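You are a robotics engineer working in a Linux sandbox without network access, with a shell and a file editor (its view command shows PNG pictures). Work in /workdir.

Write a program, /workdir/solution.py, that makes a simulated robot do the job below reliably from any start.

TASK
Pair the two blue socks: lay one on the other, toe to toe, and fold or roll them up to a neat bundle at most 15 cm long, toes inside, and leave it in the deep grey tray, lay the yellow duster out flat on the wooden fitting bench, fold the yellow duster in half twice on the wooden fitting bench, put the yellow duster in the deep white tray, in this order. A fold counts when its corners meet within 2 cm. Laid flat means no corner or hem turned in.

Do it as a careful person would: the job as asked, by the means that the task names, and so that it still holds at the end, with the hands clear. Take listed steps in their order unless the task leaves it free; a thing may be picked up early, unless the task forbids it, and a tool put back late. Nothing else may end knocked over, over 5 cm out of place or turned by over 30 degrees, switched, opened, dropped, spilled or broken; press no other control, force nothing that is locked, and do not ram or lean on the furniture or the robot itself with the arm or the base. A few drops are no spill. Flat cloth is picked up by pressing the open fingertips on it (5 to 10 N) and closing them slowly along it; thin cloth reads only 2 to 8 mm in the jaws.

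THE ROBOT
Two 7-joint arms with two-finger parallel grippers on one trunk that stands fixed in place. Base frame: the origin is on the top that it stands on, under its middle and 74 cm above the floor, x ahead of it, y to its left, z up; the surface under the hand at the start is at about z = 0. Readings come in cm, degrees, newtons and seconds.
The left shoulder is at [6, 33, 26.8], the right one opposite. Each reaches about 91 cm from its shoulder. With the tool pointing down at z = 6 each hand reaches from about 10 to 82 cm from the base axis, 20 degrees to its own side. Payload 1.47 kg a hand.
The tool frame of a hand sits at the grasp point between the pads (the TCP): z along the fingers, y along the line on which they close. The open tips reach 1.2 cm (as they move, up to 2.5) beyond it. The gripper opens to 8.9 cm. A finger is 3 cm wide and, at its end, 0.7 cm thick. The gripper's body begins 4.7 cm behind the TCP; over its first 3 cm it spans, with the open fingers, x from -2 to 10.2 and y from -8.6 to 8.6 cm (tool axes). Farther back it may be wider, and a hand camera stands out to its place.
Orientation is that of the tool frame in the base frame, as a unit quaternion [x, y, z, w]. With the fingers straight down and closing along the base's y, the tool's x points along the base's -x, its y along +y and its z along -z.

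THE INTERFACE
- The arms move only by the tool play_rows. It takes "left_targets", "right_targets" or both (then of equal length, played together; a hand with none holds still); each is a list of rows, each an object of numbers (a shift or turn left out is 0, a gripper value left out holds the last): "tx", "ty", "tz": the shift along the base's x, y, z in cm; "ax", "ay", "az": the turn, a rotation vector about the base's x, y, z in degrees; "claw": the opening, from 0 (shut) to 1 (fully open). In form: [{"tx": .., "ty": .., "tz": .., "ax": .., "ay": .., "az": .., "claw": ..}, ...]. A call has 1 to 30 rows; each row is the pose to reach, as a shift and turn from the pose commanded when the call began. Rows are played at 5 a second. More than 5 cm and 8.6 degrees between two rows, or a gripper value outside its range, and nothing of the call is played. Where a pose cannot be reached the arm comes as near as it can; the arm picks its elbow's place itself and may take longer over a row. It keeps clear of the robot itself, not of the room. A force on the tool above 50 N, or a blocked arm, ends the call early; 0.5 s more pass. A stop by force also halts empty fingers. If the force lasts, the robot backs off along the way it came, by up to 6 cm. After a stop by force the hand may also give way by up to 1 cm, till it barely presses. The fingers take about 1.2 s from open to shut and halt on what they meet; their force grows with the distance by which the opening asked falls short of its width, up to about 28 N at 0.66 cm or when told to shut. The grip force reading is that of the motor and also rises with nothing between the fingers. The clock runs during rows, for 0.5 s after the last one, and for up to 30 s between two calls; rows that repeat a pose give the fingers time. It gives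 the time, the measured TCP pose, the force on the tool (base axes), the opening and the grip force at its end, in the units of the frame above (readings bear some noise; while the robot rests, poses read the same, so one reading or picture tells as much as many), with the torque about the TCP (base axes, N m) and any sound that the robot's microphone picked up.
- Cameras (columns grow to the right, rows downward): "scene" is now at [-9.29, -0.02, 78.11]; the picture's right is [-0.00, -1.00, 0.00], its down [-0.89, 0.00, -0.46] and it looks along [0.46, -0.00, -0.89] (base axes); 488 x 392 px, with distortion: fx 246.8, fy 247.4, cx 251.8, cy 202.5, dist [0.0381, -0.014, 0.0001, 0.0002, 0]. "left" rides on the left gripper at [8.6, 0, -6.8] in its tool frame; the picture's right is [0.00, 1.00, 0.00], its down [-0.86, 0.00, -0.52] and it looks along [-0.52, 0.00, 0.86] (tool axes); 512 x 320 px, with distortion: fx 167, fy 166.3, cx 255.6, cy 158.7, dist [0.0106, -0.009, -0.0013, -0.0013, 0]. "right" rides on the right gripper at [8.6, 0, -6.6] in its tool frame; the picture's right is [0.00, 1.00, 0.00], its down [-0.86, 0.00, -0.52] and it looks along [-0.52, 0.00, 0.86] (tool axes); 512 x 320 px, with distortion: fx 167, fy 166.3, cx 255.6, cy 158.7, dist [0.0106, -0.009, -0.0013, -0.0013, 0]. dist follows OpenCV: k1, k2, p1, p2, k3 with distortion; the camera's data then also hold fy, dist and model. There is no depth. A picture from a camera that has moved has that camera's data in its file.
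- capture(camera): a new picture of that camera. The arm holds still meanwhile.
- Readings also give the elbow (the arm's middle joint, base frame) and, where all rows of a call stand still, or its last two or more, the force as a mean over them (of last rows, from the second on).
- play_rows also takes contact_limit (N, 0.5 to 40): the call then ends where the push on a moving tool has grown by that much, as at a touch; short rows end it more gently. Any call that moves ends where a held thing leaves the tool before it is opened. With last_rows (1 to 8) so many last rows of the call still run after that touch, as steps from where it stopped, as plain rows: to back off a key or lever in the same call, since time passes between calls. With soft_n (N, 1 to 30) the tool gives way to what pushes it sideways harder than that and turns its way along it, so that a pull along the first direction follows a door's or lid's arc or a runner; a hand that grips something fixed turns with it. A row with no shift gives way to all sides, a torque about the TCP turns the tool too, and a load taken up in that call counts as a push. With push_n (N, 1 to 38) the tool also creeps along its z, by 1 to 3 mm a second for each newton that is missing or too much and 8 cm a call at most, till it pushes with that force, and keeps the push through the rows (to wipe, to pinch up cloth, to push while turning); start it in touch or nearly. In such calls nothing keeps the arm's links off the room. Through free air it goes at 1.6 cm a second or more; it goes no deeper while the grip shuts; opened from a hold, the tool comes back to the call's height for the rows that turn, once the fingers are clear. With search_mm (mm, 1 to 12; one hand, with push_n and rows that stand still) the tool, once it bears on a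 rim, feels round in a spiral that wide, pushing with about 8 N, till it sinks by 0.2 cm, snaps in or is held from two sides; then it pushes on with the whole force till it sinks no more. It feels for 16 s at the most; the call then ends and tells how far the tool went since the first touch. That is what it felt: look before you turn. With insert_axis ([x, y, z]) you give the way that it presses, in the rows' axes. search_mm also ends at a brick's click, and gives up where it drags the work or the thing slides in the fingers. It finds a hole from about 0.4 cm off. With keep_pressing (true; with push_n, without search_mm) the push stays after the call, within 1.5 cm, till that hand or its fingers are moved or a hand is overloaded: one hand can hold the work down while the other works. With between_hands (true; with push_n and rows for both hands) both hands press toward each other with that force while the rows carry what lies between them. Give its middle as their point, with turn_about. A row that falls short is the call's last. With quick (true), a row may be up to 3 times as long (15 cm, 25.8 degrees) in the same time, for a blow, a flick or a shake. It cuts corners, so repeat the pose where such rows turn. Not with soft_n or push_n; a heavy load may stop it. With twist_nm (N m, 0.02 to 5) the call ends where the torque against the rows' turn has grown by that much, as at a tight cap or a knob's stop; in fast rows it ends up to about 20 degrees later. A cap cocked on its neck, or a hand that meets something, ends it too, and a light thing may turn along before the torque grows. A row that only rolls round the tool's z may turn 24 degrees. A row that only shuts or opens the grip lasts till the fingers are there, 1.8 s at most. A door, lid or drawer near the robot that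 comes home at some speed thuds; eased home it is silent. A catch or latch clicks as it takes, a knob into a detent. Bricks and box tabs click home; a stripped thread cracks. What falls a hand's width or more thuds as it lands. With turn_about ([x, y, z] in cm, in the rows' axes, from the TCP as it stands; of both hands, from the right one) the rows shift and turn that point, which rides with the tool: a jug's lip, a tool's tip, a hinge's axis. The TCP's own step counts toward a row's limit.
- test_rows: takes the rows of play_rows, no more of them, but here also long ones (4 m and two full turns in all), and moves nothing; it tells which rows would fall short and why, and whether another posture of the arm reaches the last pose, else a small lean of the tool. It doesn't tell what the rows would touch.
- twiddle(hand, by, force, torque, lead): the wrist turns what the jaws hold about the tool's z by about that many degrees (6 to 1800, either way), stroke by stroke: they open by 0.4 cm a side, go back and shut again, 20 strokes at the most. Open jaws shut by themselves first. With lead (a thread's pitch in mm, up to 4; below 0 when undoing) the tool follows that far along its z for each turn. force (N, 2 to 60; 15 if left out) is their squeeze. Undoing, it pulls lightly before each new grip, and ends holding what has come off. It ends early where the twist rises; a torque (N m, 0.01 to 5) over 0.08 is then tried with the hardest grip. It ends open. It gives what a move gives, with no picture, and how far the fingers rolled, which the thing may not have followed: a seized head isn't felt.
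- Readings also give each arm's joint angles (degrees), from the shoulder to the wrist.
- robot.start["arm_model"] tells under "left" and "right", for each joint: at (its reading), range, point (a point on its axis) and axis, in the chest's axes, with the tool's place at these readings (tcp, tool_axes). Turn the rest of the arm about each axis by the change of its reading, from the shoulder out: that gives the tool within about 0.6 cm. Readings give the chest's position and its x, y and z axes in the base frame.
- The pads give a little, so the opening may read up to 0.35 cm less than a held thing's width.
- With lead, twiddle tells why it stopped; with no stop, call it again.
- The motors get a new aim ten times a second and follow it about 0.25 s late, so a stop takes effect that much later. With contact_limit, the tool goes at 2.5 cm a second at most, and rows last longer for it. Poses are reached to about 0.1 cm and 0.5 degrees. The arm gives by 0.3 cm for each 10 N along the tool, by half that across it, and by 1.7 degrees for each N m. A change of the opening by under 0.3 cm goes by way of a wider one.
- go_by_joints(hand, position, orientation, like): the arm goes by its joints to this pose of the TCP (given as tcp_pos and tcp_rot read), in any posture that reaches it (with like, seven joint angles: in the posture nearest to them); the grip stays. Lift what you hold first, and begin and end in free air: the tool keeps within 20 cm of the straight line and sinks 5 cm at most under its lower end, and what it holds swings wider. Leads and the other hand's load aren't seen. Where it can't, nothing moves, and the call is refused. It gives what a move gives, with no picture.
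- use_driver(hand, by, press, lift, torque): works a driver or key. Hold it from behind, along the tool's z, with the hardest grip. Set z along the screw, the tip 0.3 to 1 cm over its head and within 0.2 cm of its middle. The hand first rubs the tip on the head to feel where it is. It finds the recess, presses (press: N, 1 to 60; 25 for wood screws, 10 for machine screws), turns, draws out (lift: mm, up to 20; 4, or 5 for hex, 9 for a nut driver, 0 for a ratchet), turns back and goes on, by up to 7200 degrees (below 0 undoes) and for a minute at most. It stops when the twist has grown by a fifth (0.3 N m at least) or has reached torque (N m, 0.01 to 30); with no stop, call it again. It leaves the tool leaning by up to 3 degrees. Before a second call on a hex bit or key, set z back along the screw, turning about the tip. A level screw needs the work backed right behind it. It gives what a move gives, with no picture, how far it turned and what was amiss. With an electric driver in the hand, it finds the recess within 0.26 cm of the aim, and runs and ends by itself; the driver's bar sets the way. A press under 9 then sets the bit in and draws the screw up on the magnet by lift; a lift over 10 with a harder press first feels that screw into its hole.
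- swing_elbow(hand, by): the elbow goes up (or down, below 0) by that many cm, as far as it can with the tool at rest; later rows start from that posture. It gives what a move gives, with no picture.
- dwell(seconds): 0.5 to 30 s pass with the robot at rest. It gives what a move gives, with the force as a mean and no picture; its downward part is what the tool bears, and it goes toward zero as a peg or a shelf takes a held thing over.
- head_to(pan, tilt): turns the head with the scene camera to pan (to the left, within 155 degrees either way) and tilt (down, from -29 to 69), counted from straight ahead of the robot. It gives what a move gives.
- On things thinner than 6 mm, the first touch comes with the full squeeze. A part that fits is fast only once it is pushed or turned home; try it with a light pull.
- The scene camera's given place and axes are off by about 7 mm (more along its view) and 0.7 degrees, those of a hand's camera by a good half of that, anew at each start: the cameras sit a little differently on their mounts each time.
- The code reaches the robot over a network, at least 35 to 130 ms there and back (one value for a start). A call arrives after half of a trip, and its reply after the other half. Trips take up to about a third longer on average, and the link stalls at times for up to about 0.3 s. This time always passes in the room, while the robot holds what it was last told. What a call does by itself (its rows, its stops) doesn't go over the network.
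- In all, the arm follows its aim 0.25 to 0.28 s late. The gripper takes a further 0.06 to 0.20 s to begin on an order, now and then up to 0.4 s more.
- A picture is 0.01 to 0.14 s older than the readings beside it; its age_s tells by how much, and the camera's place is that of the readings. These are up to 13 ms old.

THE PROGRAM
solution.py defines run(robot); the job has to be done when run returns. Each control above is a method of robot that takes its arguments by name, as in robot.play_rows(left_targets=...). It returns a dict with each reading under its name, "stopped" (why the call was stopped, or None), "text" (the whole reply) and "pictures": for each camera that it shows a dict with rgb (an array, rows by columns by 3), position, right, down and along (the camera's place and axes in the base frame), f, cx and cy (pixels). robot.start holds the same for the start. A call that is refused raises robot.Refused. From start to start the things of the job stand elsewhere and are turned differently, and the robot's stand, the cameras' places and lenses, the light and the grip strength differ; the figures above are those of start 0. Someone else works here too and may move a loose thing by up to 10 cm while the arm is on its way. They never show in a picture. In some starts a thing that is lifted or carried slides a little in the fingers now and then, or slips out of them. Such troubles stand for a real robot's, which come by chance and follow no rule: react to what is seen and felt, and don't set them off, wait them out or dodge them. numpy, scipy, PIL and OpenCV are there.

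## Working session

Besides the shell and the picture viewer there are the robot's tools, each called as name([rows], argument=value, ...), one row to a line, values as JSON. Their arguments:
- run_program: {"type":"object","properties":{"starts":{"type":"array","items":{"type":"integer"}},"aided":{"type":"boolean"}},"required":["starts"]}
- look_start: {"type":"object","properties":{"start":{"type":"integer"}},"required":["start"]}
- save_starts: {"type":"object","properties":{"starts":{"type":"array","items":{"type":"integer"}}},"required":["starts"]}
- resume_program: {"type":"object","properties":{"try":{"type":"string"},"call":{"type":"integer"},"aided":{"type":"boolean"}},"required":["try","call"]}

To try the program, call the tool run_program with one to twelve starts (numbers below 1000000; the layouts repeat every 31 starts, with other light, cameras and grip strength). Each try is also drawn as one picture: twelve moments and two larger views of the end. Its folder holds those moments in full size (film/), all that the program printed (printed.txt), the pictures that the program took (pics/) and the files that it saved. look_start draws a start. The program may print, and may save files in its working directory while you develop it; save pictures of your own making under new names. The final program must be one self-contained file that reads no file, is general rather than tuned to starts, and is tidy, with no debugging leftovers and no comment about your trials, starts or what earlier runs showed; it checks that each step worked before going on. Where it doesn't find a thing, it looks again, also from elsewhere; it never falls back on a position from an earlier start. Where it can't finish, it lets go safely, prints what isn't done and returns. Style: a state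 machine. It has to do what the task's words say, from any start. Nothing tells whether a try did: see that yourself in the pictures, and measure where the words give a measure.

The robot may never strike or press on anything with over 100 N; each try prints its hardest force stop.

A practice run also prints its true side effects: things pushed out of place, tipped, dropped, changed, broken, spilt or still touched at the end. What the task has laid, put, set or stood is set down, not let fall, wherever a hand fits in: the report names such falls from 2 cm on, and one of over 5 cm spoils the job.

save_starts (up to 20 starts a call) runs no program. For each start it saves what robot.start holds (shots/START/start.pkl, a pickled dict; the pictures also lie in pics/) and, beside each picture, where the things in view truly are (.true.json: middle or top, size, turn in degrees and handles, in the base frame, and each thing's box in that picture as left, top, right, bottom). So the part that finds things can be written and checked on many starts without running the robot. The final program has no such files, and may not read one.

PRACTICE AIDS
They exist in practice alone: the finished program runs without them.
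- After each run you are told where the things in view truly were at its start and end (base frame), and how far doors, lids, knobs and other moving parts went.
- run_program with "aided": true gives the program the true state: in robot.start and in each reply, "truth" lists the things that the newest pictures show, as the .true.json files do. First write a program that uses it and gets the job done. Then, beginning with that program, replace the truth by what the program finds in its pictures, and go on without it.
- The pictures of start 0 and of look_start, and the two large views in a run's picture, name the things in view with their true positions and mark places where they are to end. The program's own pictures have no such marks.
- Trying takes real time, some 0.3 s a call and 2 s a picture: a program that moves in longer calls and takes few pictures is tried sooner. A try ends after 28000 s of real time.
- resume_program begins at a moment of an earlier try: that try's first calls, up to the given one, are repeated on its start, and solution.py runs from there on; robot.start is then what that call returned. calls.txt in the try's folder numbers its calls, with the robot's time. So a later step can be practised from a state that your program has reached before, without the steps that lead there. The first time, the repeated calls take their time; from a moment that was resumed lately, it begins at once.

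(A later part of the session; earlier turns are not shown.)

```bash
cd /workdir; wc -l src/*.py; cat src/e_job.py
```

```text
   544 src/a_geometry.py
   380 src/b_vision.py
   326 src/c_arms.py
   430 src/d_plans.py
   425 src/e_job.py
    22 src/z_run.py
  2127 total


# --------------------------------------------------------------------------------------------
# The job
# --------------------------------------------------------------------------------------------

PANS = (-70.0, 70.0, 0.0)
COLOUR = {"socks": is_blue, "duster": is_yellow}
BUNDLE_LENGTH = 15.0
FLAT_AREA = 760.0           # the least that the duster covers when nothing of it is turned in
PEEL_INSET, PEEL_PRESS, PEEL_HEIGHT = 2.8, 0.25, 24.0
FRESH_STARTS = 3            # how often a badly folded duster is opened again
ATTEMPTS = {"survey": 3, "draw_sock": 5, "lay_out_sock": 4, "stack_socks": 4, "fold_toes": 3, "fold_heels": 3, "stow_socks": 4,
            "drag_duster": 14, "spread_duster": 12, "fold_in_half": 6, "fold_in_quarter": 6, "stow_duster": 6, "peel_duster": 10}
SETBACKS = 15
STEPS = ("pairing the socks", "folding the socks to a bundle", "leaving the bundle in the grey tray", "laying the duster out flat",
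         "folding the duster in half", "folding it in half again", "putting it in the white tray")


class Job:
    """The state machine. Each state returns the next one. The states that act are followed by an
    inspection, which judges from a new picture how far the work has really come."""

    def __init__(self, robot):
        self.arms = Arms(robot)
        self.room = None
        self.inspection = self.survey
        self.done = 0           # how many of the steps have been seen to be done
        self.flaws = []         # what was left short of what is asked
        self.places = {}        # the box round each cloth where it is expected
        self.shapes = []        # the patches of the cloth that was looked at last
        self.sock_area = self.sock_length = None
        self.stack = None
        self.leg = None         # direction from the socks' heels to their cuffs
        self.sites = self.spread = None
        self.doubtful = []      # where the corners were let go by which it has just been laid out
        self.corners = []       # of the duster, to take it by
        self.halving = None
        self.least_score = -5.0     # of a plan for its folds; below that it is laid out elsewhere
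        self.folds = []         # the direction in which each of its folds went
        self.areas = []         # that it covered after each attempt to open it
        self.fresh_starts = 0

    # Finding things ---------------------------------------------------------------------------

    def patches(self, view, name, around, half=45.0):
        return [shape for shape in cloth_in(view, COLOUR[name], around, half=half) if self.room.bench.distance(shape.centre) < 3.0]

    def find(self, name):
        """The patches of a cloth, all of it in view of a hand's camera."""
        place = self.places[name]
        for _ in range(4):
            shapes = self.patches(self.arms.look(replace(place, size=place.size + 5.0)), name, place.centre)
            if not shapes:
                place = self.search(name)
                continue
            outline = np.vstack([shape.outline for shape in shapes])
            place = self.places[name] = Box.around(outline)
            if all(shape.whole for shape in shapes):
                return shapes
            cut = np.vstack([shape.outline[shape.unseen] for shape in shapes])
            place = Box.around(np.vstack([outline, cut + 8.0 * direction(cut - place.centre)]))
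        raise Setback(f"no clear view of the {name}")

    def search(self, name, views=()):
        """Roughly where a cloth is: from the head's pictures, else from a hand that goes over the bench."""
        bench = self.room.bench
        if not views:
            self.arms.travel({})
            views = [self.arms.scene(pan) for pan in PANS]
        tiles = (self.arms.look(Box(bench.centre + unit(bench.angle) * along, bench.angle, np.array([30.0, 50.0])))
                 for along in (45.0, -45.0, 15.0, -15.0))
        for group in chain([views], ([tile] for tile in tiles)):
            outlines = [shape.outline for view in group for shape in self.patches(view, name, bench.centre, 80.0)]
            if outlines:
                return Box.around(np.vstack(outlines))
        raise Setback(f"the {name} cannot be found")

    def find_trays(self, views=()):
        """Looks at the places where the bench has not been seen bare until both trays are found."""
        found, grid = [], Grid(self.room.bench.centre, 80.0, 1.0)
        unseen = Room(self.room.bench).free(grid.points) > 0
        reachable = np.max([self.room.margin(hand, Pose(grid.points, 1.0, heading(grid.points - SHOULDER[hand][:2]),
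                                                        direction(grid.points - SHOULDER[hand][:2]) * lean))
                            for hand in HANDS for lean in (-25.0, 0.0, 25.0)], axis=0) > 0
        for _ in range(10):
            for view in views:
                surfaces = Surfaces(view, grid, 0.0)
                unseen &= ~ndimage.binary_opening(surfaces.wood | surfaces.cloth)
            spot = grid.points.reshape(-1, 2)[(ndimage.distance_transform_edt(unseen) * np.where(reachable, 1.0, 0.3)).argmax()]
            views = [self.arms.look(Box(spot, 0.0, np.full(2, TRAY_SIDE)))]
            unseen &= norm(grid.points - spot) > 3.0
            for whiteness, tray in trays_in(views[0], self.room.bench, spot):
                if norm(tray.centre - spot) < 16.0 and all(norm(tray.centre - known.centre) > 12.0 for _, known in found):
                    found.append((whiteness, tray))
                    unseen &= tray.distance(grid.points) > 1.0
            if len(found) >= 2:
                found.sort(key=lambda entry: entry[0])
                self.room.trays = {"grey": found[0][1], "white": found[-1][1]}
                return
        raise Setback("the trays cannot be found")

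    def find_tray(self, name):
        """Looks at a tray again, which someone may have moved."""
        for _ in range(3):
            old = self.room.trays[name]
            view = self.arms.look(replace(old, size=old.size + 4.0))
            trays = [tray for whiteness, tray in trays_in(view, self.room.bench, old.centre)
                     if norm(tray.centre - old.centre) < 14.0 and whiteness * (1 if name == "white" else -1) > -1.0]
            if not trays:
                self.find_trays()
                continue
            tray = self.room.trays[name] = min(trays, key=lambda tray: norm(tray.centre - old.centre))
            if norm(tray.centre - old.centre) < 3.0:
                return tray
        raise Setback(f"no clear view of the {name} tray")

    def in_tray(self, name):
        return self.find_tray(name).distance(self.shapes[0].outline).max() < 0.8

    # Handling ---------------------------------------------------------------------------------

    def sight(self, name, shape, poses, spots, opening):
        """Brings the hands over poses; returns by how much a close look corrects a spot of the outline for each."""
        self.arms.travel(poses, {hand: opening for hand in poses})
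        shifts = {hand: shift_since(shape, self.arms.picture(hand), COLOUR[name], spots[hand]) for hand in poses}
        if any(shift is None for shift in shifts.values()):
            raise Setback(f"the {name} moved")
        return shifts

    def sight_targets(self, poses, spots, opening):
        """The same for the spots on which a fold is to land, which stay as they are if the hands cannot get over them."""
        with suppress(NoWay):
            return self.sight("duster", self.shapes[0], poses, spots, opening)
        return {hand: np.zeros(2) for hand in poses}

    def sight_corner(self, hand, turn, corner):
        """The same for one corner of the folded duster. Its layers may stand up, so the camera is brought right over it."""
        turns = turn + np.arange(-90.0, 91.0, 15.0)
        poses = Pose(corner - unit(turns) * CAMERA_IN_TOOL[0], CLEAR, turns)
        pose = poses.at(np.argmax(np.minimum(self.room.margin(hand, poses, alone=True), 0.5) - np.abs(turns - turn) / 200))
        return self.sight_targets({hand: pose}, {hand: corner}, HALVED.opening)[hand]

    def reach_for(self, name, shape, grips, opening):
        """Brings the hands over their grips; returns the grips as corrected by a close look."""
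        shifts = self.sight(name, shape, grips, {hand: grip.xy for hand, grip in grips.items()}, opening)
        return {hand: grip.shifted(shifts[hand]) for hand, grip in grips.items()}

    def take(self, name, shape, grips, opening, top=1.0, press=PRESS):
        grips = self.reach_for(name, shape, grips, opening)
        self.arms.pinch(grips, top, press)
        return grips

    def take_edge(self, name, flap, hand, grip, inward):
        self.arms.scoop(self.reach_for(name, self.shapes[0], {hand: grip}, flap.opening), inward, flap)

    def trail(self, hand, path):
        """Takes a pinched sock along a hanging path and lets it go."""
        for part, step in ((path[:4], 3.5), (path[4:5], 2.0), (path[5:], 2.5)):
            self.arms.glide({hand: part}, step)
            self.arms.check_hold([hand])
        self.arms.let_go([hand], TOE_JAWS)

    def carry_over(self, hand, flap, goal):
        self.arms.glide({hand: fold_path(self.arms.pose(hand), goal, flap.height, flap.lean)}, 2.0)
        self.arms.check_hold([hand])

    def fold_socks(self, flap, edge, inward, place):
        """Takes the socks by an edge and lays it over to a place."""
        _, hand, grip, goal = plan_flap(self.room, flap, edge, inward, place)
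        self.take_edge("socks", flap, hand, grip, inward)
        self.carry_over(hand, flap, goal)
        self.arms.open_from(hand, inward, flap.jaws)
        pose = self.arms.pose(hand)
        back = -pose.axes()[2] * 4.0
        self.arms.glide({hand: [pose.shifted(back[:2], back[2]), replace(pose.shifted(back[:2], 9.0), lean=np.zeros(2))]}, 2.0)

    def stow(self, name, flap, inward, tray_name):
        """Takes a folded cloth by an edge and lays it in a tray; returns the angle by which it was turned."""
        size, tray = self.shapes[0].extent(inward), self.room.trays[tray_name]
        hanging = flap.hanging(size[0])
        _, hand, grip, side = plan_stow(self.room, flap, self.shapes[0].end(-inward), inward, tray_scores(self.room, tray, flap, size))
        self.take_edge(name, flap, hand, grip, inward)
        upright = replace(self.arms.pose(hand), lean=np.zeros(2))
        lifted, over_rims = replace(upright.shifted(inward * 0.7 * (hanging - 3.0)), z=hanging + 3.5), hanging + TRAY_HEIGHT + 4.0
        self.arms.glide({hand: [upright.shifted(inward * 0.3, 2.0), lifted, replace(lifted, z=over_rims)]}, 1.5)
        for _ in range(3):
            _, place, lying = plan_place(self.room, hand, tray, flap, size, side)
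            path = lay_path(place, lying, hanging)
            self.arms.travel({hand: replace(path[0], z=over_rims)})
            self.arms.check_hold([hand])
            if not tray_gone(self.arms.picture(hand), tray):
                self.places[name] = tray
                self.arms.glide({hand: path}, 1.2)
                self.arms.open_from(hand, lying, flap.jaws)
                self.arms.glide({hand: [self.arms.pose(hand).shifted(up=up) for up in (4.0, 10.0)]}, 2.0)
                return heading(lying) - heading(inward)
            tray = self.find_tray(tray_name)
        raise Setback(f"the {tray_name} tray is not where it was seen")

    def put_down(self):
        """Sets whatever the hands hold down on the bench, and lets go."""
        shut = [hand for hand in HANDS if self.arms.holds(hand)]
        holding = [hand for hand in shut if self.arms.width(hand) > EMPTY]
        with suppress(Setback):
            if len(holding) == 1 and self.arms.pose(holding[0]).z > CLEAR:
                pose = self.arms.pose(holding[0])
                self.arms.travel({holding[0]: plan_rest(self.room, holding[0], pose.xy, pose.z)})
        with suppress(Setback):
            if holding:
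                self.arms.feel({hand: self.room.within_reach(hand, replace(self.arms.pose(hand), z=1.5)) for hand in holding}, 0.5, 4.0)
        with suppress(Setback):
            if shut:
                self.arms.let_go(shut, 4.5)

    # States: the survey and the socks ---------------------------------------------------------

    def survey(self):
        views = [self.arms.scene(pan) for pan in PANS]
        bench = bench_in(views)
        if bench is None:
            raise Setback("the bench cannot be found")
        self.room = self.arms.room = Room(bench)
        for view in views:
            view.balance(bench)
        self.arms.travel({})
        self.places = {name: self.search(name, views) for name in COLOUR}
        self.find_trays(views)
        return self.inspect_socks

    def inspect_socks(self):
        self.inspection = self.inspect_socks
        self.shapes = self.find("socks")
        singles = (self.shapes if len(self.shapes) > 1 else self.shapes[0].cut_at_notches())[:2]
        area, length = sum(shape.area for shape in self.shapes), self.shapes[0].box.size[0]
        if self.stack is None:
            self.sock_area, self.sock_length = area / 2, max(single.box.size[0] for single in singles)
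        if len(self.shapes) > 1 or area > 1.25 * self.sock_area or length > self.sock_length + 3.0:
            self.done = 0
            if len(singles) < 2 or any(single.area < 0.8 * self.sock_area or single.box.size[0] < 0.85 * self.sock_length for single in singles):
                return self.lay_out_sock
            self.stack = plan_stack(self.room, [Sock(single) for single in singles])
            return self.draw_sock if self.stack.cramped(self.room) else self.stack_socks
        self.done = 1
        if length > 0.8 * self.sock_length:
            return self.fold_toes
        stowed = length < TRAY_SIDE and self.in_tray("grey")
        if length > BUNDLE_LENGTH + 2.0 and not stowed:
            return self.fold_heels
        self.done = 2
        if not stowed:
            return self.stow_socks
        if length > BUNDLE_LENGTH + 0.5:
            self.flaws.append(f"the socks' bundle is {length:.0f} cm long")
        self.done = 3
        return self.inspect_duster

    def draw_sock(self):
        """Draws a sock's toe away from a tray, so that the hand fits in."""
        sock, lean, other = self.stack.cramped(self.room)[0]
        hand, grip, shift = plan_draw(self.room, sock, lean, other)
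        grip = self.take("socks", sock.shape, {hand: grip}, TOE_JAWS)[hand]
        self.arms.glide({hand: [grip.shifted(up=1.5), grip.shifted(shift, 1.5), grip.shifted(shift, 0.8)]}, 1.2)
        self.arms.let_go([hand], TOE_JAWS + 1.0)
        return self.inspect_socks

    def lay_out_sock(self):
        """Takes a sock that lies crumpled or askew by its farthest end, and lays it out beside the other again."""
        if self.stack is None:
            raise Setback("the two socks cannot be told apart")
        distance = self.stack.lower.shape.distance
        shape = max(self.shapes, key=lambda shape: distance(shape.outline).max())
        end = shape.outline[distance(shape.outline).argmax()]
        inward = direction(shape.points[norm(shape.points - end) < 7.0].mean(axis=0) - end)
        hand, grip, path = plan_lay_out(self.room, end, inward, self.stack.upper)
        self.take("socks", shape, {hand: grip}, TOE_JAWS, 2.5)
        self.places["socks"] = Box.around(np.vstack([self.stack.upper.shape.outline, self.stack.lower.shape.outline]))
        self.trail(hand, path)
        return self.inspect_socks

    def stack_socks(self):
        plan = self.stack
        grip = self.take("socks", plan.upper.shape, {plan.hand: plan.grip}, TOE_JAWS)[plan.hand]
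        self.leg = plan.lower.leg
        self.trail(plan.hand, plan.path(grip))
        self.places["socks"] = plan.lower.shape.box
        return self.inspect_socks

    def fold_toes(self):
        pair = Sock(self.shapes[0], self.leg)
        self.leg = pair.leg
        place = pair.cuff - pair.leg * TOES_SHORT + left_of(pair.leg) * pair.heel_side * TOES_ASIDE
        inward = direction(place - pair.toe)
        self.fold_socks(TOES, pair.toe, inward, place)
        self.places["socks"] = Box((pair.bend + pair.cuff) / 2, heading(pair.leg), np.array([24.0, 12.0]))
        return self.inspect_socks

    def fold_heels(self):
        shape = self.shapes[0]
        leg = self.leg = unit(wrap(shape.box.angle, heading(self.leg), 180.0))
        self.fold_socks(HEELS, shape.end(-leg), leg, shape.end(leg))
        return self.inspect_socks

    def stow_socks(self):
        self.leg = turned(self.leg, self.stow("socks", BUNDLE, self.leg, "grey"))
        return self.inspect_socks

    # States: the duster -----------------------------------------------------------------------

    def inspect_duster(self):
        self.inspection = self.inspect_duster
        self.shapes = self.find("duster")
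        shape = self.shapes[0]
        self.corners = square_corners(shape)
        if self.corners and shape.area > FLAT_AREA and shape.box.size[1] > 0.9 * shape.box.size[0]:
            self.done, self.folds, self.areas = 4, [], []
            score, self.halving = plan_halving(self.room, [corner.xy for corner in self.corners])
            if score > self.least_score:
                return self.fold_in_half
            self.least_score -= 5.0
        stowed = shape.area < TRAY_SIDE ** 2 and self.in_tray("white") if len(self.folds) == 2 else False
        if len(self.folds) == 2 and self.fold_counts(shape, 1):
            self.folds.pop()
        if self.folds and (self.fold_counts(shape, len(self.folds)) or self.accept(shape)):
            self.done = 4 + len(self.folds) + stowed
            return None if stowed else self.stow_duster if len(self.folds) == 2 else self.fold_in_quarter
        self.done = 3
        self.corners = shape.corners()
        self.areas.append(shape.area)
        stuck = len(self.areas) > 3 and max(self.areas[-3:]) < 1.05 * max(self.areas[:-3])
        if self.folds or stuck or self.room.trays["white"].distance(shape.centre) < 0:
            return self.peel_duster
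        self.sites = self.sites or Sites(self.room)
        self.spread = plan_spread(self.room, self.sites, shape, self.corners, self.doubtful)
        return self.spread_duster if self.spread else self.drag_duster

    def fold_counts(self, shape, folds):
        """Whether the duster's outline is that of so many good folds, whose bulge and skew add a little to it."""
        over = unit(wrap(shape.box.angle, heading(self.folds[0]), 90.0))
        expected = self.halving.half.size[::-1] / [1, folds] + [0.5 * folds, 1.5]
        return np.abs(shape.extent(over) - expected).max() < 1.5 and shape.area > 0.86 * shape.box.size.prod()

    def accept(self, shape):
        """When no fresh start is left, a fold that is out is noted and kept."""
        if self.fresh_starts < FRESH_STARTS or shape.area > 2.6 * self.halving.half.size.prod() / 2 ** len(self.folds):
            return False
        self.flaws.append("the duster's corners may be more than 2 cm apart")
        return True

    def peel_duster(self):
        """Opens a doubled duster: lifts its top layer alone, from a little inside a corner."""
        shape = self.shapes[0]
        corners = [corner for corner in self.corners if all((corner.xy - shape.centre) @ over > 0 for over in self.folds)] or self.corners
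        self.fresh_starts += bool(self.folds)
        self.folds, self.areas = [], []
        self.pull([replace(corner, xy=corner.xy + corner.inward * PEEL_INSET) for corner in corners], 4.0, PEEL_PRESS, PEEL_HEIGHT)
        return self.inspect_duster

    def drag_duster(self):
        """Pulls the duster along by a corner, which opens it and shows its other corners."""
        self.pull(self.corners, 2.0, PRESS, 6.0)
        return self.inspect_duster

    def pull(self, corners, top, press, height):
        plans = [(plan_drag(self.room, corner), corner) for corner in corners]
        _, hand, grip, end = best((score + 8 * corner.quality() - 8 * (corner.quality() < 0.02), *plan) for (score, *plan), corner in plans)
        grip = self.take("duster", self.shapes[0], {hand: grip}, CORNER_JAWS, top, press)[hand]
        length, way = norm(end.xy - grip.xy), direction(end.xy - grip.xy)
        self.doubtful = []
        self.places["duster"] = Box(end.xy - 14.0 * way, heading(way), np.array([34.0, 26.0]))
        pull = [replace(end, xy=grip.xy + way * along, z=height) for along in (10.0, max(length - 0.8 * height, 11.0))]
        self.arms.glide({hand: [grip.shifted(up=height / 2), *pull, end]}, 3.5)
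        self.arms.let_go([hand], CORNER_JAWS + 0.5)

    def spread_duster(self):
        """Holds the duster up by two corners, draws its hem taut and trails it onto the bench."""
        plan = self.spread
        grips = self.take("duster", self.shapes[0], plan.grips, CORNER_JAWS, 1.5)
        self.places["duster"] = Box(plan.centre, heading(plan.ahead), np.full(2, SIDE))
        self.arms.glide(plan.carry(grips), 3.5)
        self.arms.check_hold(HANDS)
        self.arms.feel({hand: self.room.within_reach(hand, pose) for hand, pose in plan.hanging(SIDE + 4.0).items()}, 0.2, 2.5)
        gap = norm(self.arms.pose("left").xy - self.arms.pose("right").xy) - 0.4
        self.arms.glide({hand: [pose] for hand, pose in plan.hanging(gap).items()}, 2.5)
        self.arms.glide(plan.lay(gap), 2.5)
        self.doubtful = [pose.xy for pose in self.arms.poses().values()]
        self.arms.let_go(HANDS, CORNER_JAWS + 0.5)
        return self.inspect_duster

    def fold_in_half(self):
        shape, plan = self.shapes[0], self.halving
        above = {hand: replace(grip, xy=plan.goals[hand]) for hand, grip in plan.grips.items()}
        shifts = self.sight_targets(above, plan.targets, FLAT.opening)
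        self.arms.scoop(self.reach_for("duster", shape, plan.grips, FLAT.opening), plan.over, FLAT)
        self.folds, self.places["duster"] = [plan.over], plan.half
        paths = {hand: fold_path(self.arms.pose(hand), plan.goals[hand] + shifts[hand], FLAT.height) for hand in HANDS}
        slack = {hand: -0.3 * SIGN[hand] * unit(plan.half.angle) for hand in HANDS}
        self.arms.glide({hand: [pose.shifted(slack[hand]) for pose in path[:-1]] + path[-1:] for hand, path in paths.items()}, 2.5)
        self.arms.let_go(HANDS, FLAT.jaws)
        return self.inspect_duster

    def fold_in_quarter(self):
        """Takes both layers by the middle of an end, and aims so that the loose corners there land on the other two."""
        shape, (hem, depth) = self.shapes[0], self.halving.half.size
        over = unit(wrap(shape.box.angle, heading(self.halving.second), 180.0))
        over = direction(np.subtract(*(shape.tip(end, square_to(over, self.folds[0])) for end in (over, -over))))
        hems = square_to(over, self.folds[0])
        target, source = (shape.tip(end, hems) for end in (over, -over))
        aside, swerve = -hems * (depth / 2 + 1.0), SWERVE[bool(2 * depth > hem)] @ [over, hems]
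        _, hand, grip, goal = plan_flap(self.room, HALVED, source + aside, over, target + aside + swerve)
        shifts = [self.sight_corner(hand, grip.turn, corner) for corner in (target, source)]
        shift = self.sight("duster", shape, {hand: grip}, {hand: source}, HALVED.opening)[hand]
        self.arms.scoop({hand: grip.shifted(over * (shift @ over) + hems * (shifts[1] @ hems))}, over, HALVED)
        self.folds = [hems, over]
        self.places["duster"] = Box(shape.centre + 7.0 * over, shape.box.angle, np.full(2, SIDE / 2))
        self.carry_over(hand, HALVED, goal + shifts[0])
        self.arms.unroll(hand, over)
        return self.inspect_duster

    def stow_duster(self):
        """Takes it by its four corners, which cannot shift in the jaws."""
        inward = -unit(wrap(self.shapes[0].box.angle + 45.0, heading(sum(self.folds)), 90.0))
        angle = self.stow("duster", QUARTERED, inward, "white")
        self.folds = [turned(over, angle) for over in self.folds]
        return self.inspect_duster
```

```bash
cd /workdir; cat src/c_arms.py
```

```text
# --------------------------------------------------------------------------------------------
# Arms
# --------------------------------------------------------------------------------------------

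PRESS = 0.45                # how far a pinch presses beyond the first touch
EMPTY = 0.15                # shut jaws that read less hold nothing


class Arms:
    """Moves, pinches and looks with either hand or both. Paths are given as {hand: [Pose, ...]}."""

    def __init__(self, robot):
        self.robot = robot
        self.room = None
        self.reading = robot.start
        self.aim = {hand: self.measured(hand) for hand in HANDS}
        self.opening = {hand: OPEN for hand in HANDS}
        self.leeway = 0.0       # how much of the arms' safety margin may be used up
        self.mount_errors = {hand: [] for hand in HANDS}

    def measured(self, hand):
        return np.array(self.reading[hand + "_tcp_pos"], float), Rotation.from_quat(self.reading[hand + "_tcp_rot"])

    def joints(self, hand):
        return np.array(self.reading[hand + "_joint angles"], float)

    def arm(self, hand):
        return Arm.at_joints(hand, self.joints(hand))

    def force(self, hand):
        return np.array(self.reading.get(hand + "_mean force", self.reading[hand + "_ft_force"]), float)

    def width(self, hand):
        return float(self.reading[hand + "_gripper_width"])

    def holds(self, hand):
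        return self.opening[hand] == 0.0

    def pose(self, hand):
        """The pose that a hand was told to take, with its turn counted the way that its wrist is wound."""
        pose = Pose.of_tool(*self.aim[hand], self.opening[hand])
        return replace(pose, turn=wrap(pose.turn, pose.turn - pose.roll(hand) + SIGN[hand] * self.joints(hand)[6]))

    def poses(self):
        return {hand: self.pose(hand) for hand in HANDS}

    def move(self, control, goals, **arguments):
        """Calls one of the robot's controls and returns why it stopped short of the goals, if it did."""
        try:
            self.reading = control(**arguments)
        except self.robot.Refused as refusal:
            raise NoWay(f"a move was refused: {refusal}")
        stopped = self.reading["stopped"]
        for hand in set(HANDS) - set(goals):
            if norm(self.measured(hand)[0] - self.aim[hand][0]) > 0.8:
                self.aim[hand] = self.measured(hand)
        for hand, goal in goals.items():
            position, rotation = self.measured(hand)
            miss = norm(position - goal.tcp(self.opening[hand]))
            astray = stopped or miss > 0.8 or np.degrees((rotation * goal.rotation().inv()).magnitude()) > 3
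            self.aim[hand] = (position, rotation) if astray else (goal.tcp(self.opening[hand]), goal.rotation())
            if miss > 2.0 and not stopped:
                stopped = f"the {hand} hand fell short"
        return stopped

    def play(self, rows, openings=None, **options):
        """Plays rows of poses, as many for each hand, with the jaws' opening for each row if it is to
        change. Returns why they were stopped, if they were."""
        def row(hand, pose, opening):
            position, rotation = self.aim[hand]
            values = (*(pose.tcp(opening) - position), *(pose.rotation() * rotation.inv()).as_rotvec(degrees=True), opening / OPEN)
            return dict(zip(("tx", "ty", "tz", "ax", "ay", "az", "claw"), map(float, values)))

        rows = {hand: list(zip(poses, repeat(self.opening[hand]) if openings is None else openings)) for hand, poses in rows.items()}
        for first in range(0, len(next(iter(rows.values()))), 30):
            part = {hand: steps[first:first + 30] for hand, steps in rows.items()}
            targets = {hand + "_targets": [row(hand, *step) for step in steps] for hand, steps in part.items()}
            self.opening.update({hand: steps[-1][1] for hand, steps in part.items()})
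            stopped = self.move(self.robot.play_rows, {hand: steps[-1][0] for hand, steps in part.items()}, **targets, **options)
            if stopped:
                return stopped
        return None

    def steer(self, rows, most_drift, **options):
        """Plays rows as far as they keep the arms clear, and sets elbows right on the way where they drift."""
        stalls = 0
        while stalls < 3:
            counts = {hand: self.safe_rows(hand, rows[hand], most_drift, alone=len(rows) == 1) for hand in rows}
            count = min(counts.values())
            stopped = self.play({hand: rows[hand][:count] for hand in rows}, **options)
            rows, stalls = {hand: rows[hand][count:] for hand in rows}, 1 if count else stalls + 1
            if stopped or not any(rows.values()):
                return stopped
            for hand in rows:
                if counts[hand] == count and stalls < 3:
                    self.set_elbow(hand, self.room.swivel[hand] + (stalls - 1) * SWIVEL / 2)
        raise NoWay("an arm would touch something")

    def safe_rows(self, hand, rows, most_drift, alone):
        """How many of the rows can be played before the elbow has to be set right."""
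        postures = follow(hand, self.joints(hand), rows, self.opening[hand])
        arm, unclear = Arm.at_joints(hand, postures), ~self.clear(hand, postures, alone)
        drift = np.abs(arm.swivel() - self.room.swivel[hand])
        if not unclear.any() and drift.max() < max(drift[0] + 3.0, most_drift):
            return len(rows)
        return np.argmax(np.r_[unclear, True] | np.r_[False, (drift > 10.0) & (arm.tip[:, 2] > 2.5)])

    def set_elbow(self, hand, swivel):
        """Brings an elbow to a swivel, in steps so small that the hand stays where it is."""
        pose = self.pose(hand)
        for _ in range(6):
            start, lack = self.joints(hand), swivel - self.arm(hand).swivel()
            if abs(lack) < 4.0:
                return
            between = swivel - lack + np.clip(lack, -13.0, 13.0)
            ends = self.room.postures(hand, replace(pose, swivel=between - self.room.swivel[hand]), self.opening[hand])
            step = min(ends - start, key=lambda step: np.abs(step).max())
            posture = follow(hand, start + step * min(25.0 / np.abs(step).max(), 1.0), [pose], self.opening[hand])[0]
            if np.abs(posture - start).max() > 35.0 or not self.clear(hand, sweep(start, posture), alone=True).all():
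                return
            self.swing(hand, pose, posture)
            if np.abs(self.joints(hand) - start).max() < 3.0:
                return

    def glide(self, paths, step=4.4):
        """Moves through the poses, step cm a row at most. Both hands pass their poses together."""
        stopped = self.steer(self.room.rows(self.poses(), paths, step), 22.0)
        if stopped:
            raise Setback(stopped)

    def feel(self, goals, step, force):
        """Moves toward the goals until a hand meets that much resistance; tells whether one did."""
        rows = in_rows(self.poses(), {hand: [goal] for hand, goal in goals.items()}, step)
        stopped = self.steer(rows, np.inf, contact_limit=force)
        if stopped and "as much as was asked" not in stopped:
            raise Setback(stopped)
        return bool(stopped)

    def clear(self, hand, postures, alone):
        """Which postures keep an arm off the walls, and if it moves alone also off the other arm."""
        now, then, other = self.arm(hand), Arm.at_joints(hand, postures), self.arm(OTHER[hand])
        off_other = then.gap(other) + self.leeway > min(now.gap(other) - 0.5, -3.0)
        off_walls = self.room.off_walls(then) + self.leeway > np.minimum(self.room.off_walls(now) - 0.2, -0.6)
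        return off_walls.all(axis=-1) & (off_other | (not alone))

    def swing(self, hand, goal, posture):
        """Goes to a pose by the joints."""
        if not self.clear(hand, sweep(self.joints(hand), posture), alone=True).all():
            raise NoWay(f"the {hand} arm would touch something")
        stopped = self.move(self.robot.go_by_joints, {hand: goal}, hand=hand, position=goal.tcp(self.opening[hand]).tolist(),
                            orientation=goal.rotation().as_quat().tolist(), like=posture.tolist())
        if stopped:
            raise Setback(stopped)

    def itinerary(self, legs):
        """How cramped it is to take the hands to poses one after the other, and the swings that do it."""
        joints, total, swings = {hand: self.joints(hand) for hand in HANDS}, 0.0, []
        for hand, goal in legs:
            ends = self.room.postures(hand, goal, self.opening[hand])
            if norm(Arm.at_joints(hand, ends[0]).centres - Arm.at_joints(hand, joints[hand]).centres).max() > 1.5:
                cramp, way = self.room.route(hand, joints[hand], ends, Arm.at_joints(OTHER[hand], joints[OTHER[hand]]))
                swings += [(hand, Arm.at_joints(hand, stop).pose(self.opening[hand]), stop) for stop in way[:-1]] + [(hand, goal, way[-1])]
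                total, joints[hand] = total + cramp, way[-1]
        return total, swings

    def rise(self, jaws):
        """Lifts the hands clear of the bench and sets their jaws. A hand that is held back by the robot's own parts slants toward home."""
        def paths(aside):
            return {hand: [replace(now.shifted(direction(self.room.home[hand].xy - now.xy) * aside * (now.z > TRAY_HEIGHT)), z=max(now.z, CLEAR))]
                    for hand, now in self.poses().items() if hand in hands}

        hands = [hand for hand, now in self.poses().items() if now.z < CLEAR - 1.5 or jaws[hand] != self.opening[hand]]
        self.opening.update(jaws)
        if hands:
            try:
                self.glide(paths(0.0))
            except Setback:
                self.glide(paths(6.0))

    def travel(self, goals, openings=()):
        """Takes hands through free air to their goals, one after the other, and a hand without one home."""
        goals = {hand: self.room.within_reach(hand, replace(goal, z=max(goal.z, CLEAR))) for hand, goal in goals.items()}
        goals = {**self.room.home, **goals}
        self.rise({**self.opening, **dict(openings)})
        plans = []
        for by_home, (first, second) in product((0, 1), OTHER.items()):
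            plans.append(self.itinerary([(second, self.room.home[second])] * by_home + [(first, goals[first]), (second, goals[second])]))
            if plans[-1][0] < 3 * STOP:
                break
        for hand, goal, posture in min(plans, key=lambda plan: plan[0])[1]:
            try:
                self.swing(hand, goal, posture)
            except NoWay:
                self.glide({hand: [unwound(hand, goal)]})

    def run_jaws(self, poses, openings):
        stopped = self.play(poses, openings)
        if stopped:
            raise Setback(stopped)

    def set_jaws(self, poses, opening, rest=1):
        """Slowly opens or closes the jaws with the fingertips kept at their height, then rests for some rows."""
        now = min(max(self.width(hand) for hand in poses), OPEN)
        openings = [*np.linspace(now, opening, 2 + int(abs(opening - now) / 0.9)), *[opening] * rest]
        self.run_jaws({hand: [pose] * len(openings) for hand, pose in poses.items()}, openings)

    def touch(self, grips, top):
        """Lowers the fingertips onto cloth that is no higher than top; returns how high each hand met it."""
        self.glide({hand: [replace(grip, z=top + 0.3)] for hand, grip in grips.items()}, 3.0)
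        heights = {}
        for hand, grip in grips.items():
            self.feel({hand: replace(grip, z=-0.3)}, 0.4, 3.5)
            heights[hand] = Pose.of_tool(*self.measured(hand), self.opening[hand]).z
        return heights

    def pinch(self, grips, top, press=PRESS):
        """Presses the open fingertips on cloth and closes them along it."""
        heights = self.touch(grips, top)
        self.set_jaws({hand: replace(grip, z=max(heights[hand] - press, 0.03)) for hand, grip in grips.items()}, 0.0, rest=2)
        self.check_hold(grips)

    def scoop(self, grips, inward, flap):
        """Takes layers of cloth by their edge: one fingertip presses them down and stays, while the
        other sweeps the edge in along the bench."""
        heights = self.touch(grips, flap.top)

        def pose(hand, width):
            tilt = min(np.degrees(np.arcsin(np.clip((heights[hand] - flap.sink) / (width + FINGER_END), 0.0, 1.0))), 22.0)
            return by_finger(grips[hand].xy + inward * flap.opening / 2, heights[hand] - flap.press, inward, grips[hand].turn, tilt, width)

        widths = [*np.linspace(flap.opening, flap.thickness, 2 + int((flap.opening - flap.thickness) / 0.4)), *[flap.thickness] * 4]
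        down = in_rows(self.poses(), {hand: [pose(hand, flap.opening)] * 2 for hand in grips}, 0.5)
        self.run_jaws(down, None)
        self.run_jaws({hand: [pose(hand, width) for width in widths] for hand in grips}, widths[:-4] + [0.0] * 4)
        self.check_hold(grips)

    def check_hold(self, hands):
        for hand in hands:
            if self.width(hand) < EMPTY:
                raise Setback(f"the {hand} hand holds nothing")

    def let_go(self, hands, opening):
        poses = {hand: self.pose(hand) for hand in hands}
        self.set_jaws(poses, opening)
        self.glide({hand: [pose.shifted(up=3), pose.shifted(up=8)] for hand, pose in poses.items()}, 2.7)

    def open_from(self, hand, still, opening):
        """Opens the jaws so that the finger on one side stays where it is."""
        pose, now = self.pose(hand), self.width(hand)
        across = pose.axes()[1] * np.sign(pose.axes()[1][:2] @ still)
        widths = [*np.linspace(now, opening, 2 + int((opening - now) / 0.6)), opening]
        self.run_jaws({hand: [pose.shifted(across[:2] * (now - width) / 2, across[2] * (now - width) / 2) for width in widths]}, widths)

    def unroll(self, hand, onward):
        """Sets carried layers down on the others and lets their edge unroll: the finger behind it stays while
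        the other opens wide, and then brushes over it in case the top layer has stayed curled."""
        self.feel({hand: replace(self.pose(hand), z=0.8)}, 0.3, 3.5)
        down, now = self.pose(hand), self.width(hand)

        def pose(ahead, up, width):
            behind = down.xy + onward * (ahead - now / 2)
            return by_finger(behind, down.z + up, -onward, down.turn, -min((width - now) / 3.0, 1.0) * tilt, width)

        for wide, tilt in product((OPEN - 0.1, 7.5, 6.0, 4.5), (10.0, 0.0)):
            if min(self.room.off_rims(pose(0.0, 0.0, wide), wide), self.room.margin(hand, pose(0.0, 0.0, wide), alone=True)) > 0:
                break
        steps = [*((0.0, 0.0, width) for width in np.linspace(now, wide, 13)), (0.0, 0.0, wide), (0.0, 0.6, wide),
                 *((wide - width, 1.1, width) for width in np.linspace(wide, 4.0, 7)), (wide - 4.0, 1.1, 4.0)]
        self.run_jaws({hand: [pose(*step) for step in steps]}, [width for *_, width in steps])
        self.glide({hand: [self.pose(hand).shifted(up=3.0), replace(self.pose(hand).shifted(up=8.0), lean=np.zeros(2))]}, 2.0)

    def scene(self, pan, tilt=66.0):
        self.move(self.robot.head_to, {}, pan=pan, tilt=tilt)
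        return self.picture("scene")

    def picture(self, camera):
        view = View(self.robot.capture(camera=camera)["pictures"][camera])
        if camera != "scene":
            self.correct(view, camera)
            view.block(self.arm(OTHER[camera]))
            for base in SHOULDER.values():
                view.block(Balls([[*base[:2], z] for z in (3, 9, 15, 21, 27)], [6.0, 6.0, 6.5, 8.5, 10.0]))
        if self.room:
            view.balance(self.room.bench)
        return view

    def correct(self, view, hand):
        tcp, rotation = self.measured(hand)
        if self.opening[hand] > 2.5:
            error = view.mount_error(tcp, rotation, self.width(hand))
            if error is not None:
                self.mount_errors[hand].append(error)
        if self.mount_errors[hand]:
            view.position = view.position + rotation.apply(np.median(self.mount_errors[hand], axis=0))
        view.block_fingers(tcp, rotation, self.width(hand))

    def lookouts(self, hand, box):
        """The best poses from which a hand's camera has a box on the bench in view, clear of its fingers, each with its cost."""
        height, slant, roll = (v.ravel() for v in np.meshgrid((36.0, 44.0), np.arange(-24.0, 33.0, 8.0), np.arange(-135.0, 136.0, 22.5)))
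        now, outward = self.pose(hand), direction(box.centre - SHOULDER[hand][:2])
        turn = heading(outward) + roll
        poses = Pose(np.zeros(2), 0.0, turn, unit(turn) * 13.0 + outward * slant[:, None])
        camera = raised(box.centre - outward * (height * np.tan(np.radians(slant)))[:, None], height)
        tool = np.stack(poses.axes(), -2)
        tip = camera - poses.tcp(OPEN) - CAMERA_IN_TOOL @ tool
        poses = replace(poses, xy=tip[:, :2], z=tip[:, 2])
        right, down, along = np.einsum("ct,ntb,nmb->cnm", CAMERA_AXES, tool, raised(box.corners(), 0.0) - camera[:, None])
        cut = np.max([np.abs(right) - 1.4 * along, -down - 0.88 * along, down - 0.13 * along], axis=(0, 2))
        costs = (np.maximum(cut, 0.0) + height / 8 + np.abs(slant) / 4 + np.abs(turn - now.turn) / 90 + norm(poses.xy - now.xy) / 40
                 - 100 * np.minimum(self.room.margin(hand, poses, alone=True) - 1.5, 0.0))
        return [(costs[i], hand, poses.at(i)) for i in np.argsort(costs)[:4]]

    def look(self, box):
        """A picture of a part of the bench from above; by the hand that is holding something, if one is."""
        holding = [hand for hand in HANDS if self.holds(hand)]
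        least, choice = np.inf, None
        for cost, hand, pose in sorted(chain(*(self.lookouts(hand, box) for hand in holding or HANDS)), key=lambda option: option[0]):
            if cost + 2 * STOP < least:
                ends = self.room.postures(hand, pose, OPEN)
                cost += 2 * self.room.route(hand, self.joints(hand), ends, self.room.idle[OTHER[hand]])[0]
                least, choice = min((least, choice), (cost, (hand, pose)), key=lambda option: option[0])
        hand, pose = choice
        self.travel({hand: pose, OTHER[hand]: self.room.aside(OTHER[hand], box, self.room.arm(hand, pose))}, {} if holding else {hand: OPEN})
        return self.picture(hand)
```

```bash
cd /workdir; sed -n 1,140p src/d_plans.py; cat src/z_run.py; cat dev/build.sh; cat dev/sub.py
```

```text
# --------------------------------------------------------------------------------------------
# Plans for the duster
# --------------------------------------------------------------------------------------------

SIDE = 30.0                 # room to allow for the laid-out duster
RUN_UP = 5.0                # how far its hem is dragged when it is laid
HANG = 30.0                 # height at which it is held up
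CRUMPLED = 330.0            # while it covers less than this, its outline tells little
CORNER_JAWS = 4.0           # opening for a pinch at a corner
SIDE_IN = 1.2               # how far from the hem beside it a corner is pinched
SKEW = 1.25                 # by which the first fold is laid askew, since the outer layer needs more length in the second
SPRING_BACK = 0.7           # by which the first fold falls short when its crease runs along the duster's longer side
TWIST = 0.35                # by which the hand on the side that it is laid toward goes further, and the other less far
SWERVE = {True: np.array([0.0, 0.25]), False: np.array([0.3, 0.6])}    # aim of the second fold, onward and toward the hems,
                                                                        # by whether its crease runs along the longer side
SCOOP_ROOM = 5.2            # how far a hem has to be from a tray to be taken
RIM_ROOM = 0.5              # how far the gripper is to stay from a tray's walls


@dataclass
class Flap:
    """How layers of cloth are taken by their edge and let go again."""
    bite: float             # from the edge to the finger that presses on them
    top: float              # the most that they may stand over the bench
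    press: float            # how far they are pressed down
    thickness: float        # in the shut jaws
    short: float = 0.0      # how far short of the edge's place the jaws stop
    height: float = 2.0     # of the fingertips when they let go
    lean: float = 0.0       # of the fingers then, back toward the crease
    jaws: float = 4.0       # the opening that lets go
    sink: float = 0.3       # by which the finger outside them is lower than the place where they were felt
    overhang: float = 0.5   # how far outside them it starts
    askew: float = 0.0      # the angle between the way that the jaws close and the cloth's sides

    @property
    def opening(self):
        return self.bite + self.overhang

    def hanging(self, length):
        """How far something of a length hangs down from the jaws."""
        return length - self.bite + 1.0

    def grip(self, hand, edge, inward, side):
        return unwound(hand, Pose(edge + inward * (self.bite - self.overhang) / 2, 0.0, heading(inward) + side))


FLAT = Flap(bite=4.5, top=1.0, press=0.3, thickness=0.6, short=4.25, height=1.8, jaws=4.5, overhang=0.8)
HALVED = Flap(bite=6.5, top=1.5, press=0.45, thickness=1.1, short=6.95, height=3.2, overhang=1.3)
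QUARTERED = Flap(bite=7.0, top=3.6, press=0.4, thickness=1.4, height=2.4, jaws=6.0, sink=0.2, overhang=0.9, askew=45.0)
TOES = Flap(bite=4.0, top=1.8, press=0.3, thickness=0.6, short=4.0, height=2.0, lean=30.0)
HEELS = Flap(bite=5.5, top=3.0, press=0.35, thickness=1.0, short=3.5, height=3.0, lean=20.0, sink=0.35)
BUNDLE = Flap(bite=8.0, top=4.0, press=0.5, thickness=1.8, height=2.2, sink=0.5)


def corner_grip(corner, toward, turn_side):
    """The pinch at a corner that closes across the hem which leads most nearly toward a heading."""
    hem = max((turned(corner.inward, a) for a in (-45, 45)), key=lambda leg: leg @ toward)
    close = np.sqrt(2) * corner.inward - hem
    return Pose(corner.xy + close * (CORNER_JAWS / 2 - 0.5) + hem * SIDE_IN, 0.0, heading(hem * turn_side))


def path_score(room, hand, grip, path):
    """How well one arm can pinch and then follow a path: zero at best."""
    return 3 * min(room.margin(hand, grip, alone=True) - 1.0, 0.0) + room.ease_of({hand: grip}, {hand: path})


def upright_margin(room, hand, xy, axis):
    """The margin for pinching at points with the camera one way or the other along an axis."""
    return np.max([room.margin(hand, unwound(hand, Pose(xy, 0.0, heading(axis * side)))) for side in (-1, 1)], axis=0)


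def carry_margin(room, hand, xy, z, axis):
    """The same for carrying, where the hand may lean at a small cost."""
    leans = [room.leaning(hand, unwound(hand, Pose(xy, z, heading(axis * side)))) for side in (-1, 1)]
    return np.max([np.minimum(margin, 1.0) - norm(lean) / 60 for lean, margin in leans], axis=0)


def pair_score(room, stages):
    """How well both arms can take the poses of a two-handed move. The first poses are pinches."""
    scores = []
    for number, poses in enumerate(stages):
        if number == 0:
            scores += [3 * np.minimum(room.margin(hand, pose), 1.0) - 3 for hand, pose in poses.items()]
        else:
            leans = {hand: room.leaning(hand, pose) for hand, pose in poses.items()}
            scores += [3 * np.minimum(margin, 0.0) - norm(lean) / 30 for lean, margin in leans.values()]
            poses = {hand: replace(pose, lean=leans[hand][0]) for hand, pose in poses.items()}
        scores.append(np.minimum(room.apart(poses) - 3.0, 0.0))
    return np.min(np.broadcast_arrays(*scores), axis=0)


class Sites:
    """Places where both hands can lay the duster out and fold it, with a score for each."""

    def __init__(self, room, keep=500):
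        x, y, angle = (v.ravel() for v in np.meshgrid(np.arange(10.0, 75.0, 2.0), np.arange(-45.0, 60.0, 2.0), np.arange(0.0, 360.0, 7.5)))
        centre, ahead = np.stack([x, y], -1), unit(angle)
        across = left_of(ahead) * np.sign(ahead[:, :1])
        use = (across[:, 1] > 0.45) & (room.free(centre) > SIDE / 2)
        centre, ahead, across = centre[use], ahead[use], across[use]
        rim = [(a, b) for a in np.linspace(-SIDE / 2 - RUN_UP / 2, SIDE / 2, 7) for b in np.linspace(-SIDE / 2, SIDE / 2, 7)]
        clear = np.min([room.free(centre + ahead * a + across * b) for a, b in rim], axis=0)
        use = clear > 1.0
        centre, ahead, across, clear = centre[use], ahead[use], across[use], clear[use]

        def both(margin, along, *z):
            return np.min([margin(room, hand, centre + ahead * along + across * SIGN[hand] * (SIDE / 2 - SIDE_IN), *z, across)
                           for hand in HANDS], axis=0)

        def scoop_room(end):
            first, second = ([room.off_trays(centre + (ahead * along + across * side) * SIDE / 2) for side in (-aside, aside)]
                             for along, aside in ((end, 0.9), (-end / 2, 1.0)))
            return np.minimum(np.min(first, axis=0), np.max(second, axis=0)) - SCOOP_ROOM

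        pinch = [both(upright_margin, end * (SIDE / 2 - 1.5)) for end in (1, -1)]
        reach = [both(carry_margin, end * (SIDE / 2 - 2.0), 1.0) for end in (1, -1)]
        lay = np.minimum(both(carry_margin, -SIDE / 2 - RUN_UP, HANG), reach[0])
        fold = np.maximum(np.min([pinch[0], reach[1], scoop_room(1)], axis=0), np.min([pinch[1], reach[0], scoop_room(-1)], axis=0))
        score = (3 * lay + 3 * np.minimum(fold, 1.0) + np.clip(pinch, -3.0, 2.5).sum(axis=0) / 2
                 + 0.7 * np.minimum(clear, 6.0) + 2 * across[:, 1])
        best = np.concatenate([np.nonzero(way)[0][np.argsort(-score[way])[:keep // 2]] for way in (ahead[:, 0] > 0, ahead[:, 0] <= 0)])
        self.centre, self.ahead, self.across = centre[best], ahead[best], across[best]
        score = score[best] + self.folding_scores(room, score[best])
        self.score = score - score.max(initial=-np.inf)

    def folding_scores(self, room, promise):
        """How well the folds can be made at each site. They are planned for the most promising ones, each of which stands for those near it."""
        scores, nearest = np.zeros(len(promise)), np.full(len(promise), np.inf)
        for _ in range(min(len(promise), 24)):
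            i = np.argmax(promise + 10 * np.minimum(nearest, 3.5))
            apart = norm(self.centre - self.centre[i]) + 12 * norm(self.ahead - self.ahead[i])
            square = Box(self.centre[i], heading(self.ahead[i]), np.full(2, SIDE - 1.5))
            scores[apart < nearest] = min(plan_halving(room, square.corners())[0] + 1.0, 0.0)
            nearest = np.minimum(nearest, apart)
        return scores


@dataclass


def run(robot):
    job = Job(robot)
    state, attempts, setbacks = job.survey, Counter(), []
    while state:
        name = state.__name__
        attempts[name] += 1
        if attempts[name] > ATTEMPTS.get(name, np.inf) or len(setbacks) > SETBACKS:
            print(f"Giving up at {name}." + (f" Last setback: {setbacks[-1]}." if setbacks else ""))
            break
        try:
            state = state()
            job.arms.leeway = 0.0
        except (Setback, ValueError) as setback:
            setbacks.append(setback)
            if isinstance(setback, NoWay) and state == job.inspection:
                job.arms.leeway = min(job.arms.leeway + 1.0, 3.0)
            job.put_down()
            state = job.inspection
    undone = [*STEPS[job.done:], *dict.fromkeys(job.flaws)]
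    print("Not done: " + "; ".join(undone) + "." if undone else "The job is done.")
#!/bin/bash
cd /workdir; cat src/[a-z]_*.py "$@" > solution.py; python -m py_compile solution.py && wc -l solution.py
def sub(f,a,b,n=1):
    f='/workdir/src/'+f.replace('.py','')+'.py' if '/' not in f else f
    s=open(f).read(); assert s.count(a)>=1,(f,a); open(f,'w').write(s.replace(a,b) if n==0 else s.replace(a,b,n))
def cut(f,a,b,new):
    f='/workdir/src/'+f.replace('.py','')+'.py' if '/' not in f else f
    s=open(f).read(); i=s.index(a); j=s.index(b,i) if b else len(s); open(f,'w').write(s[:i]+new+s[j:])
```

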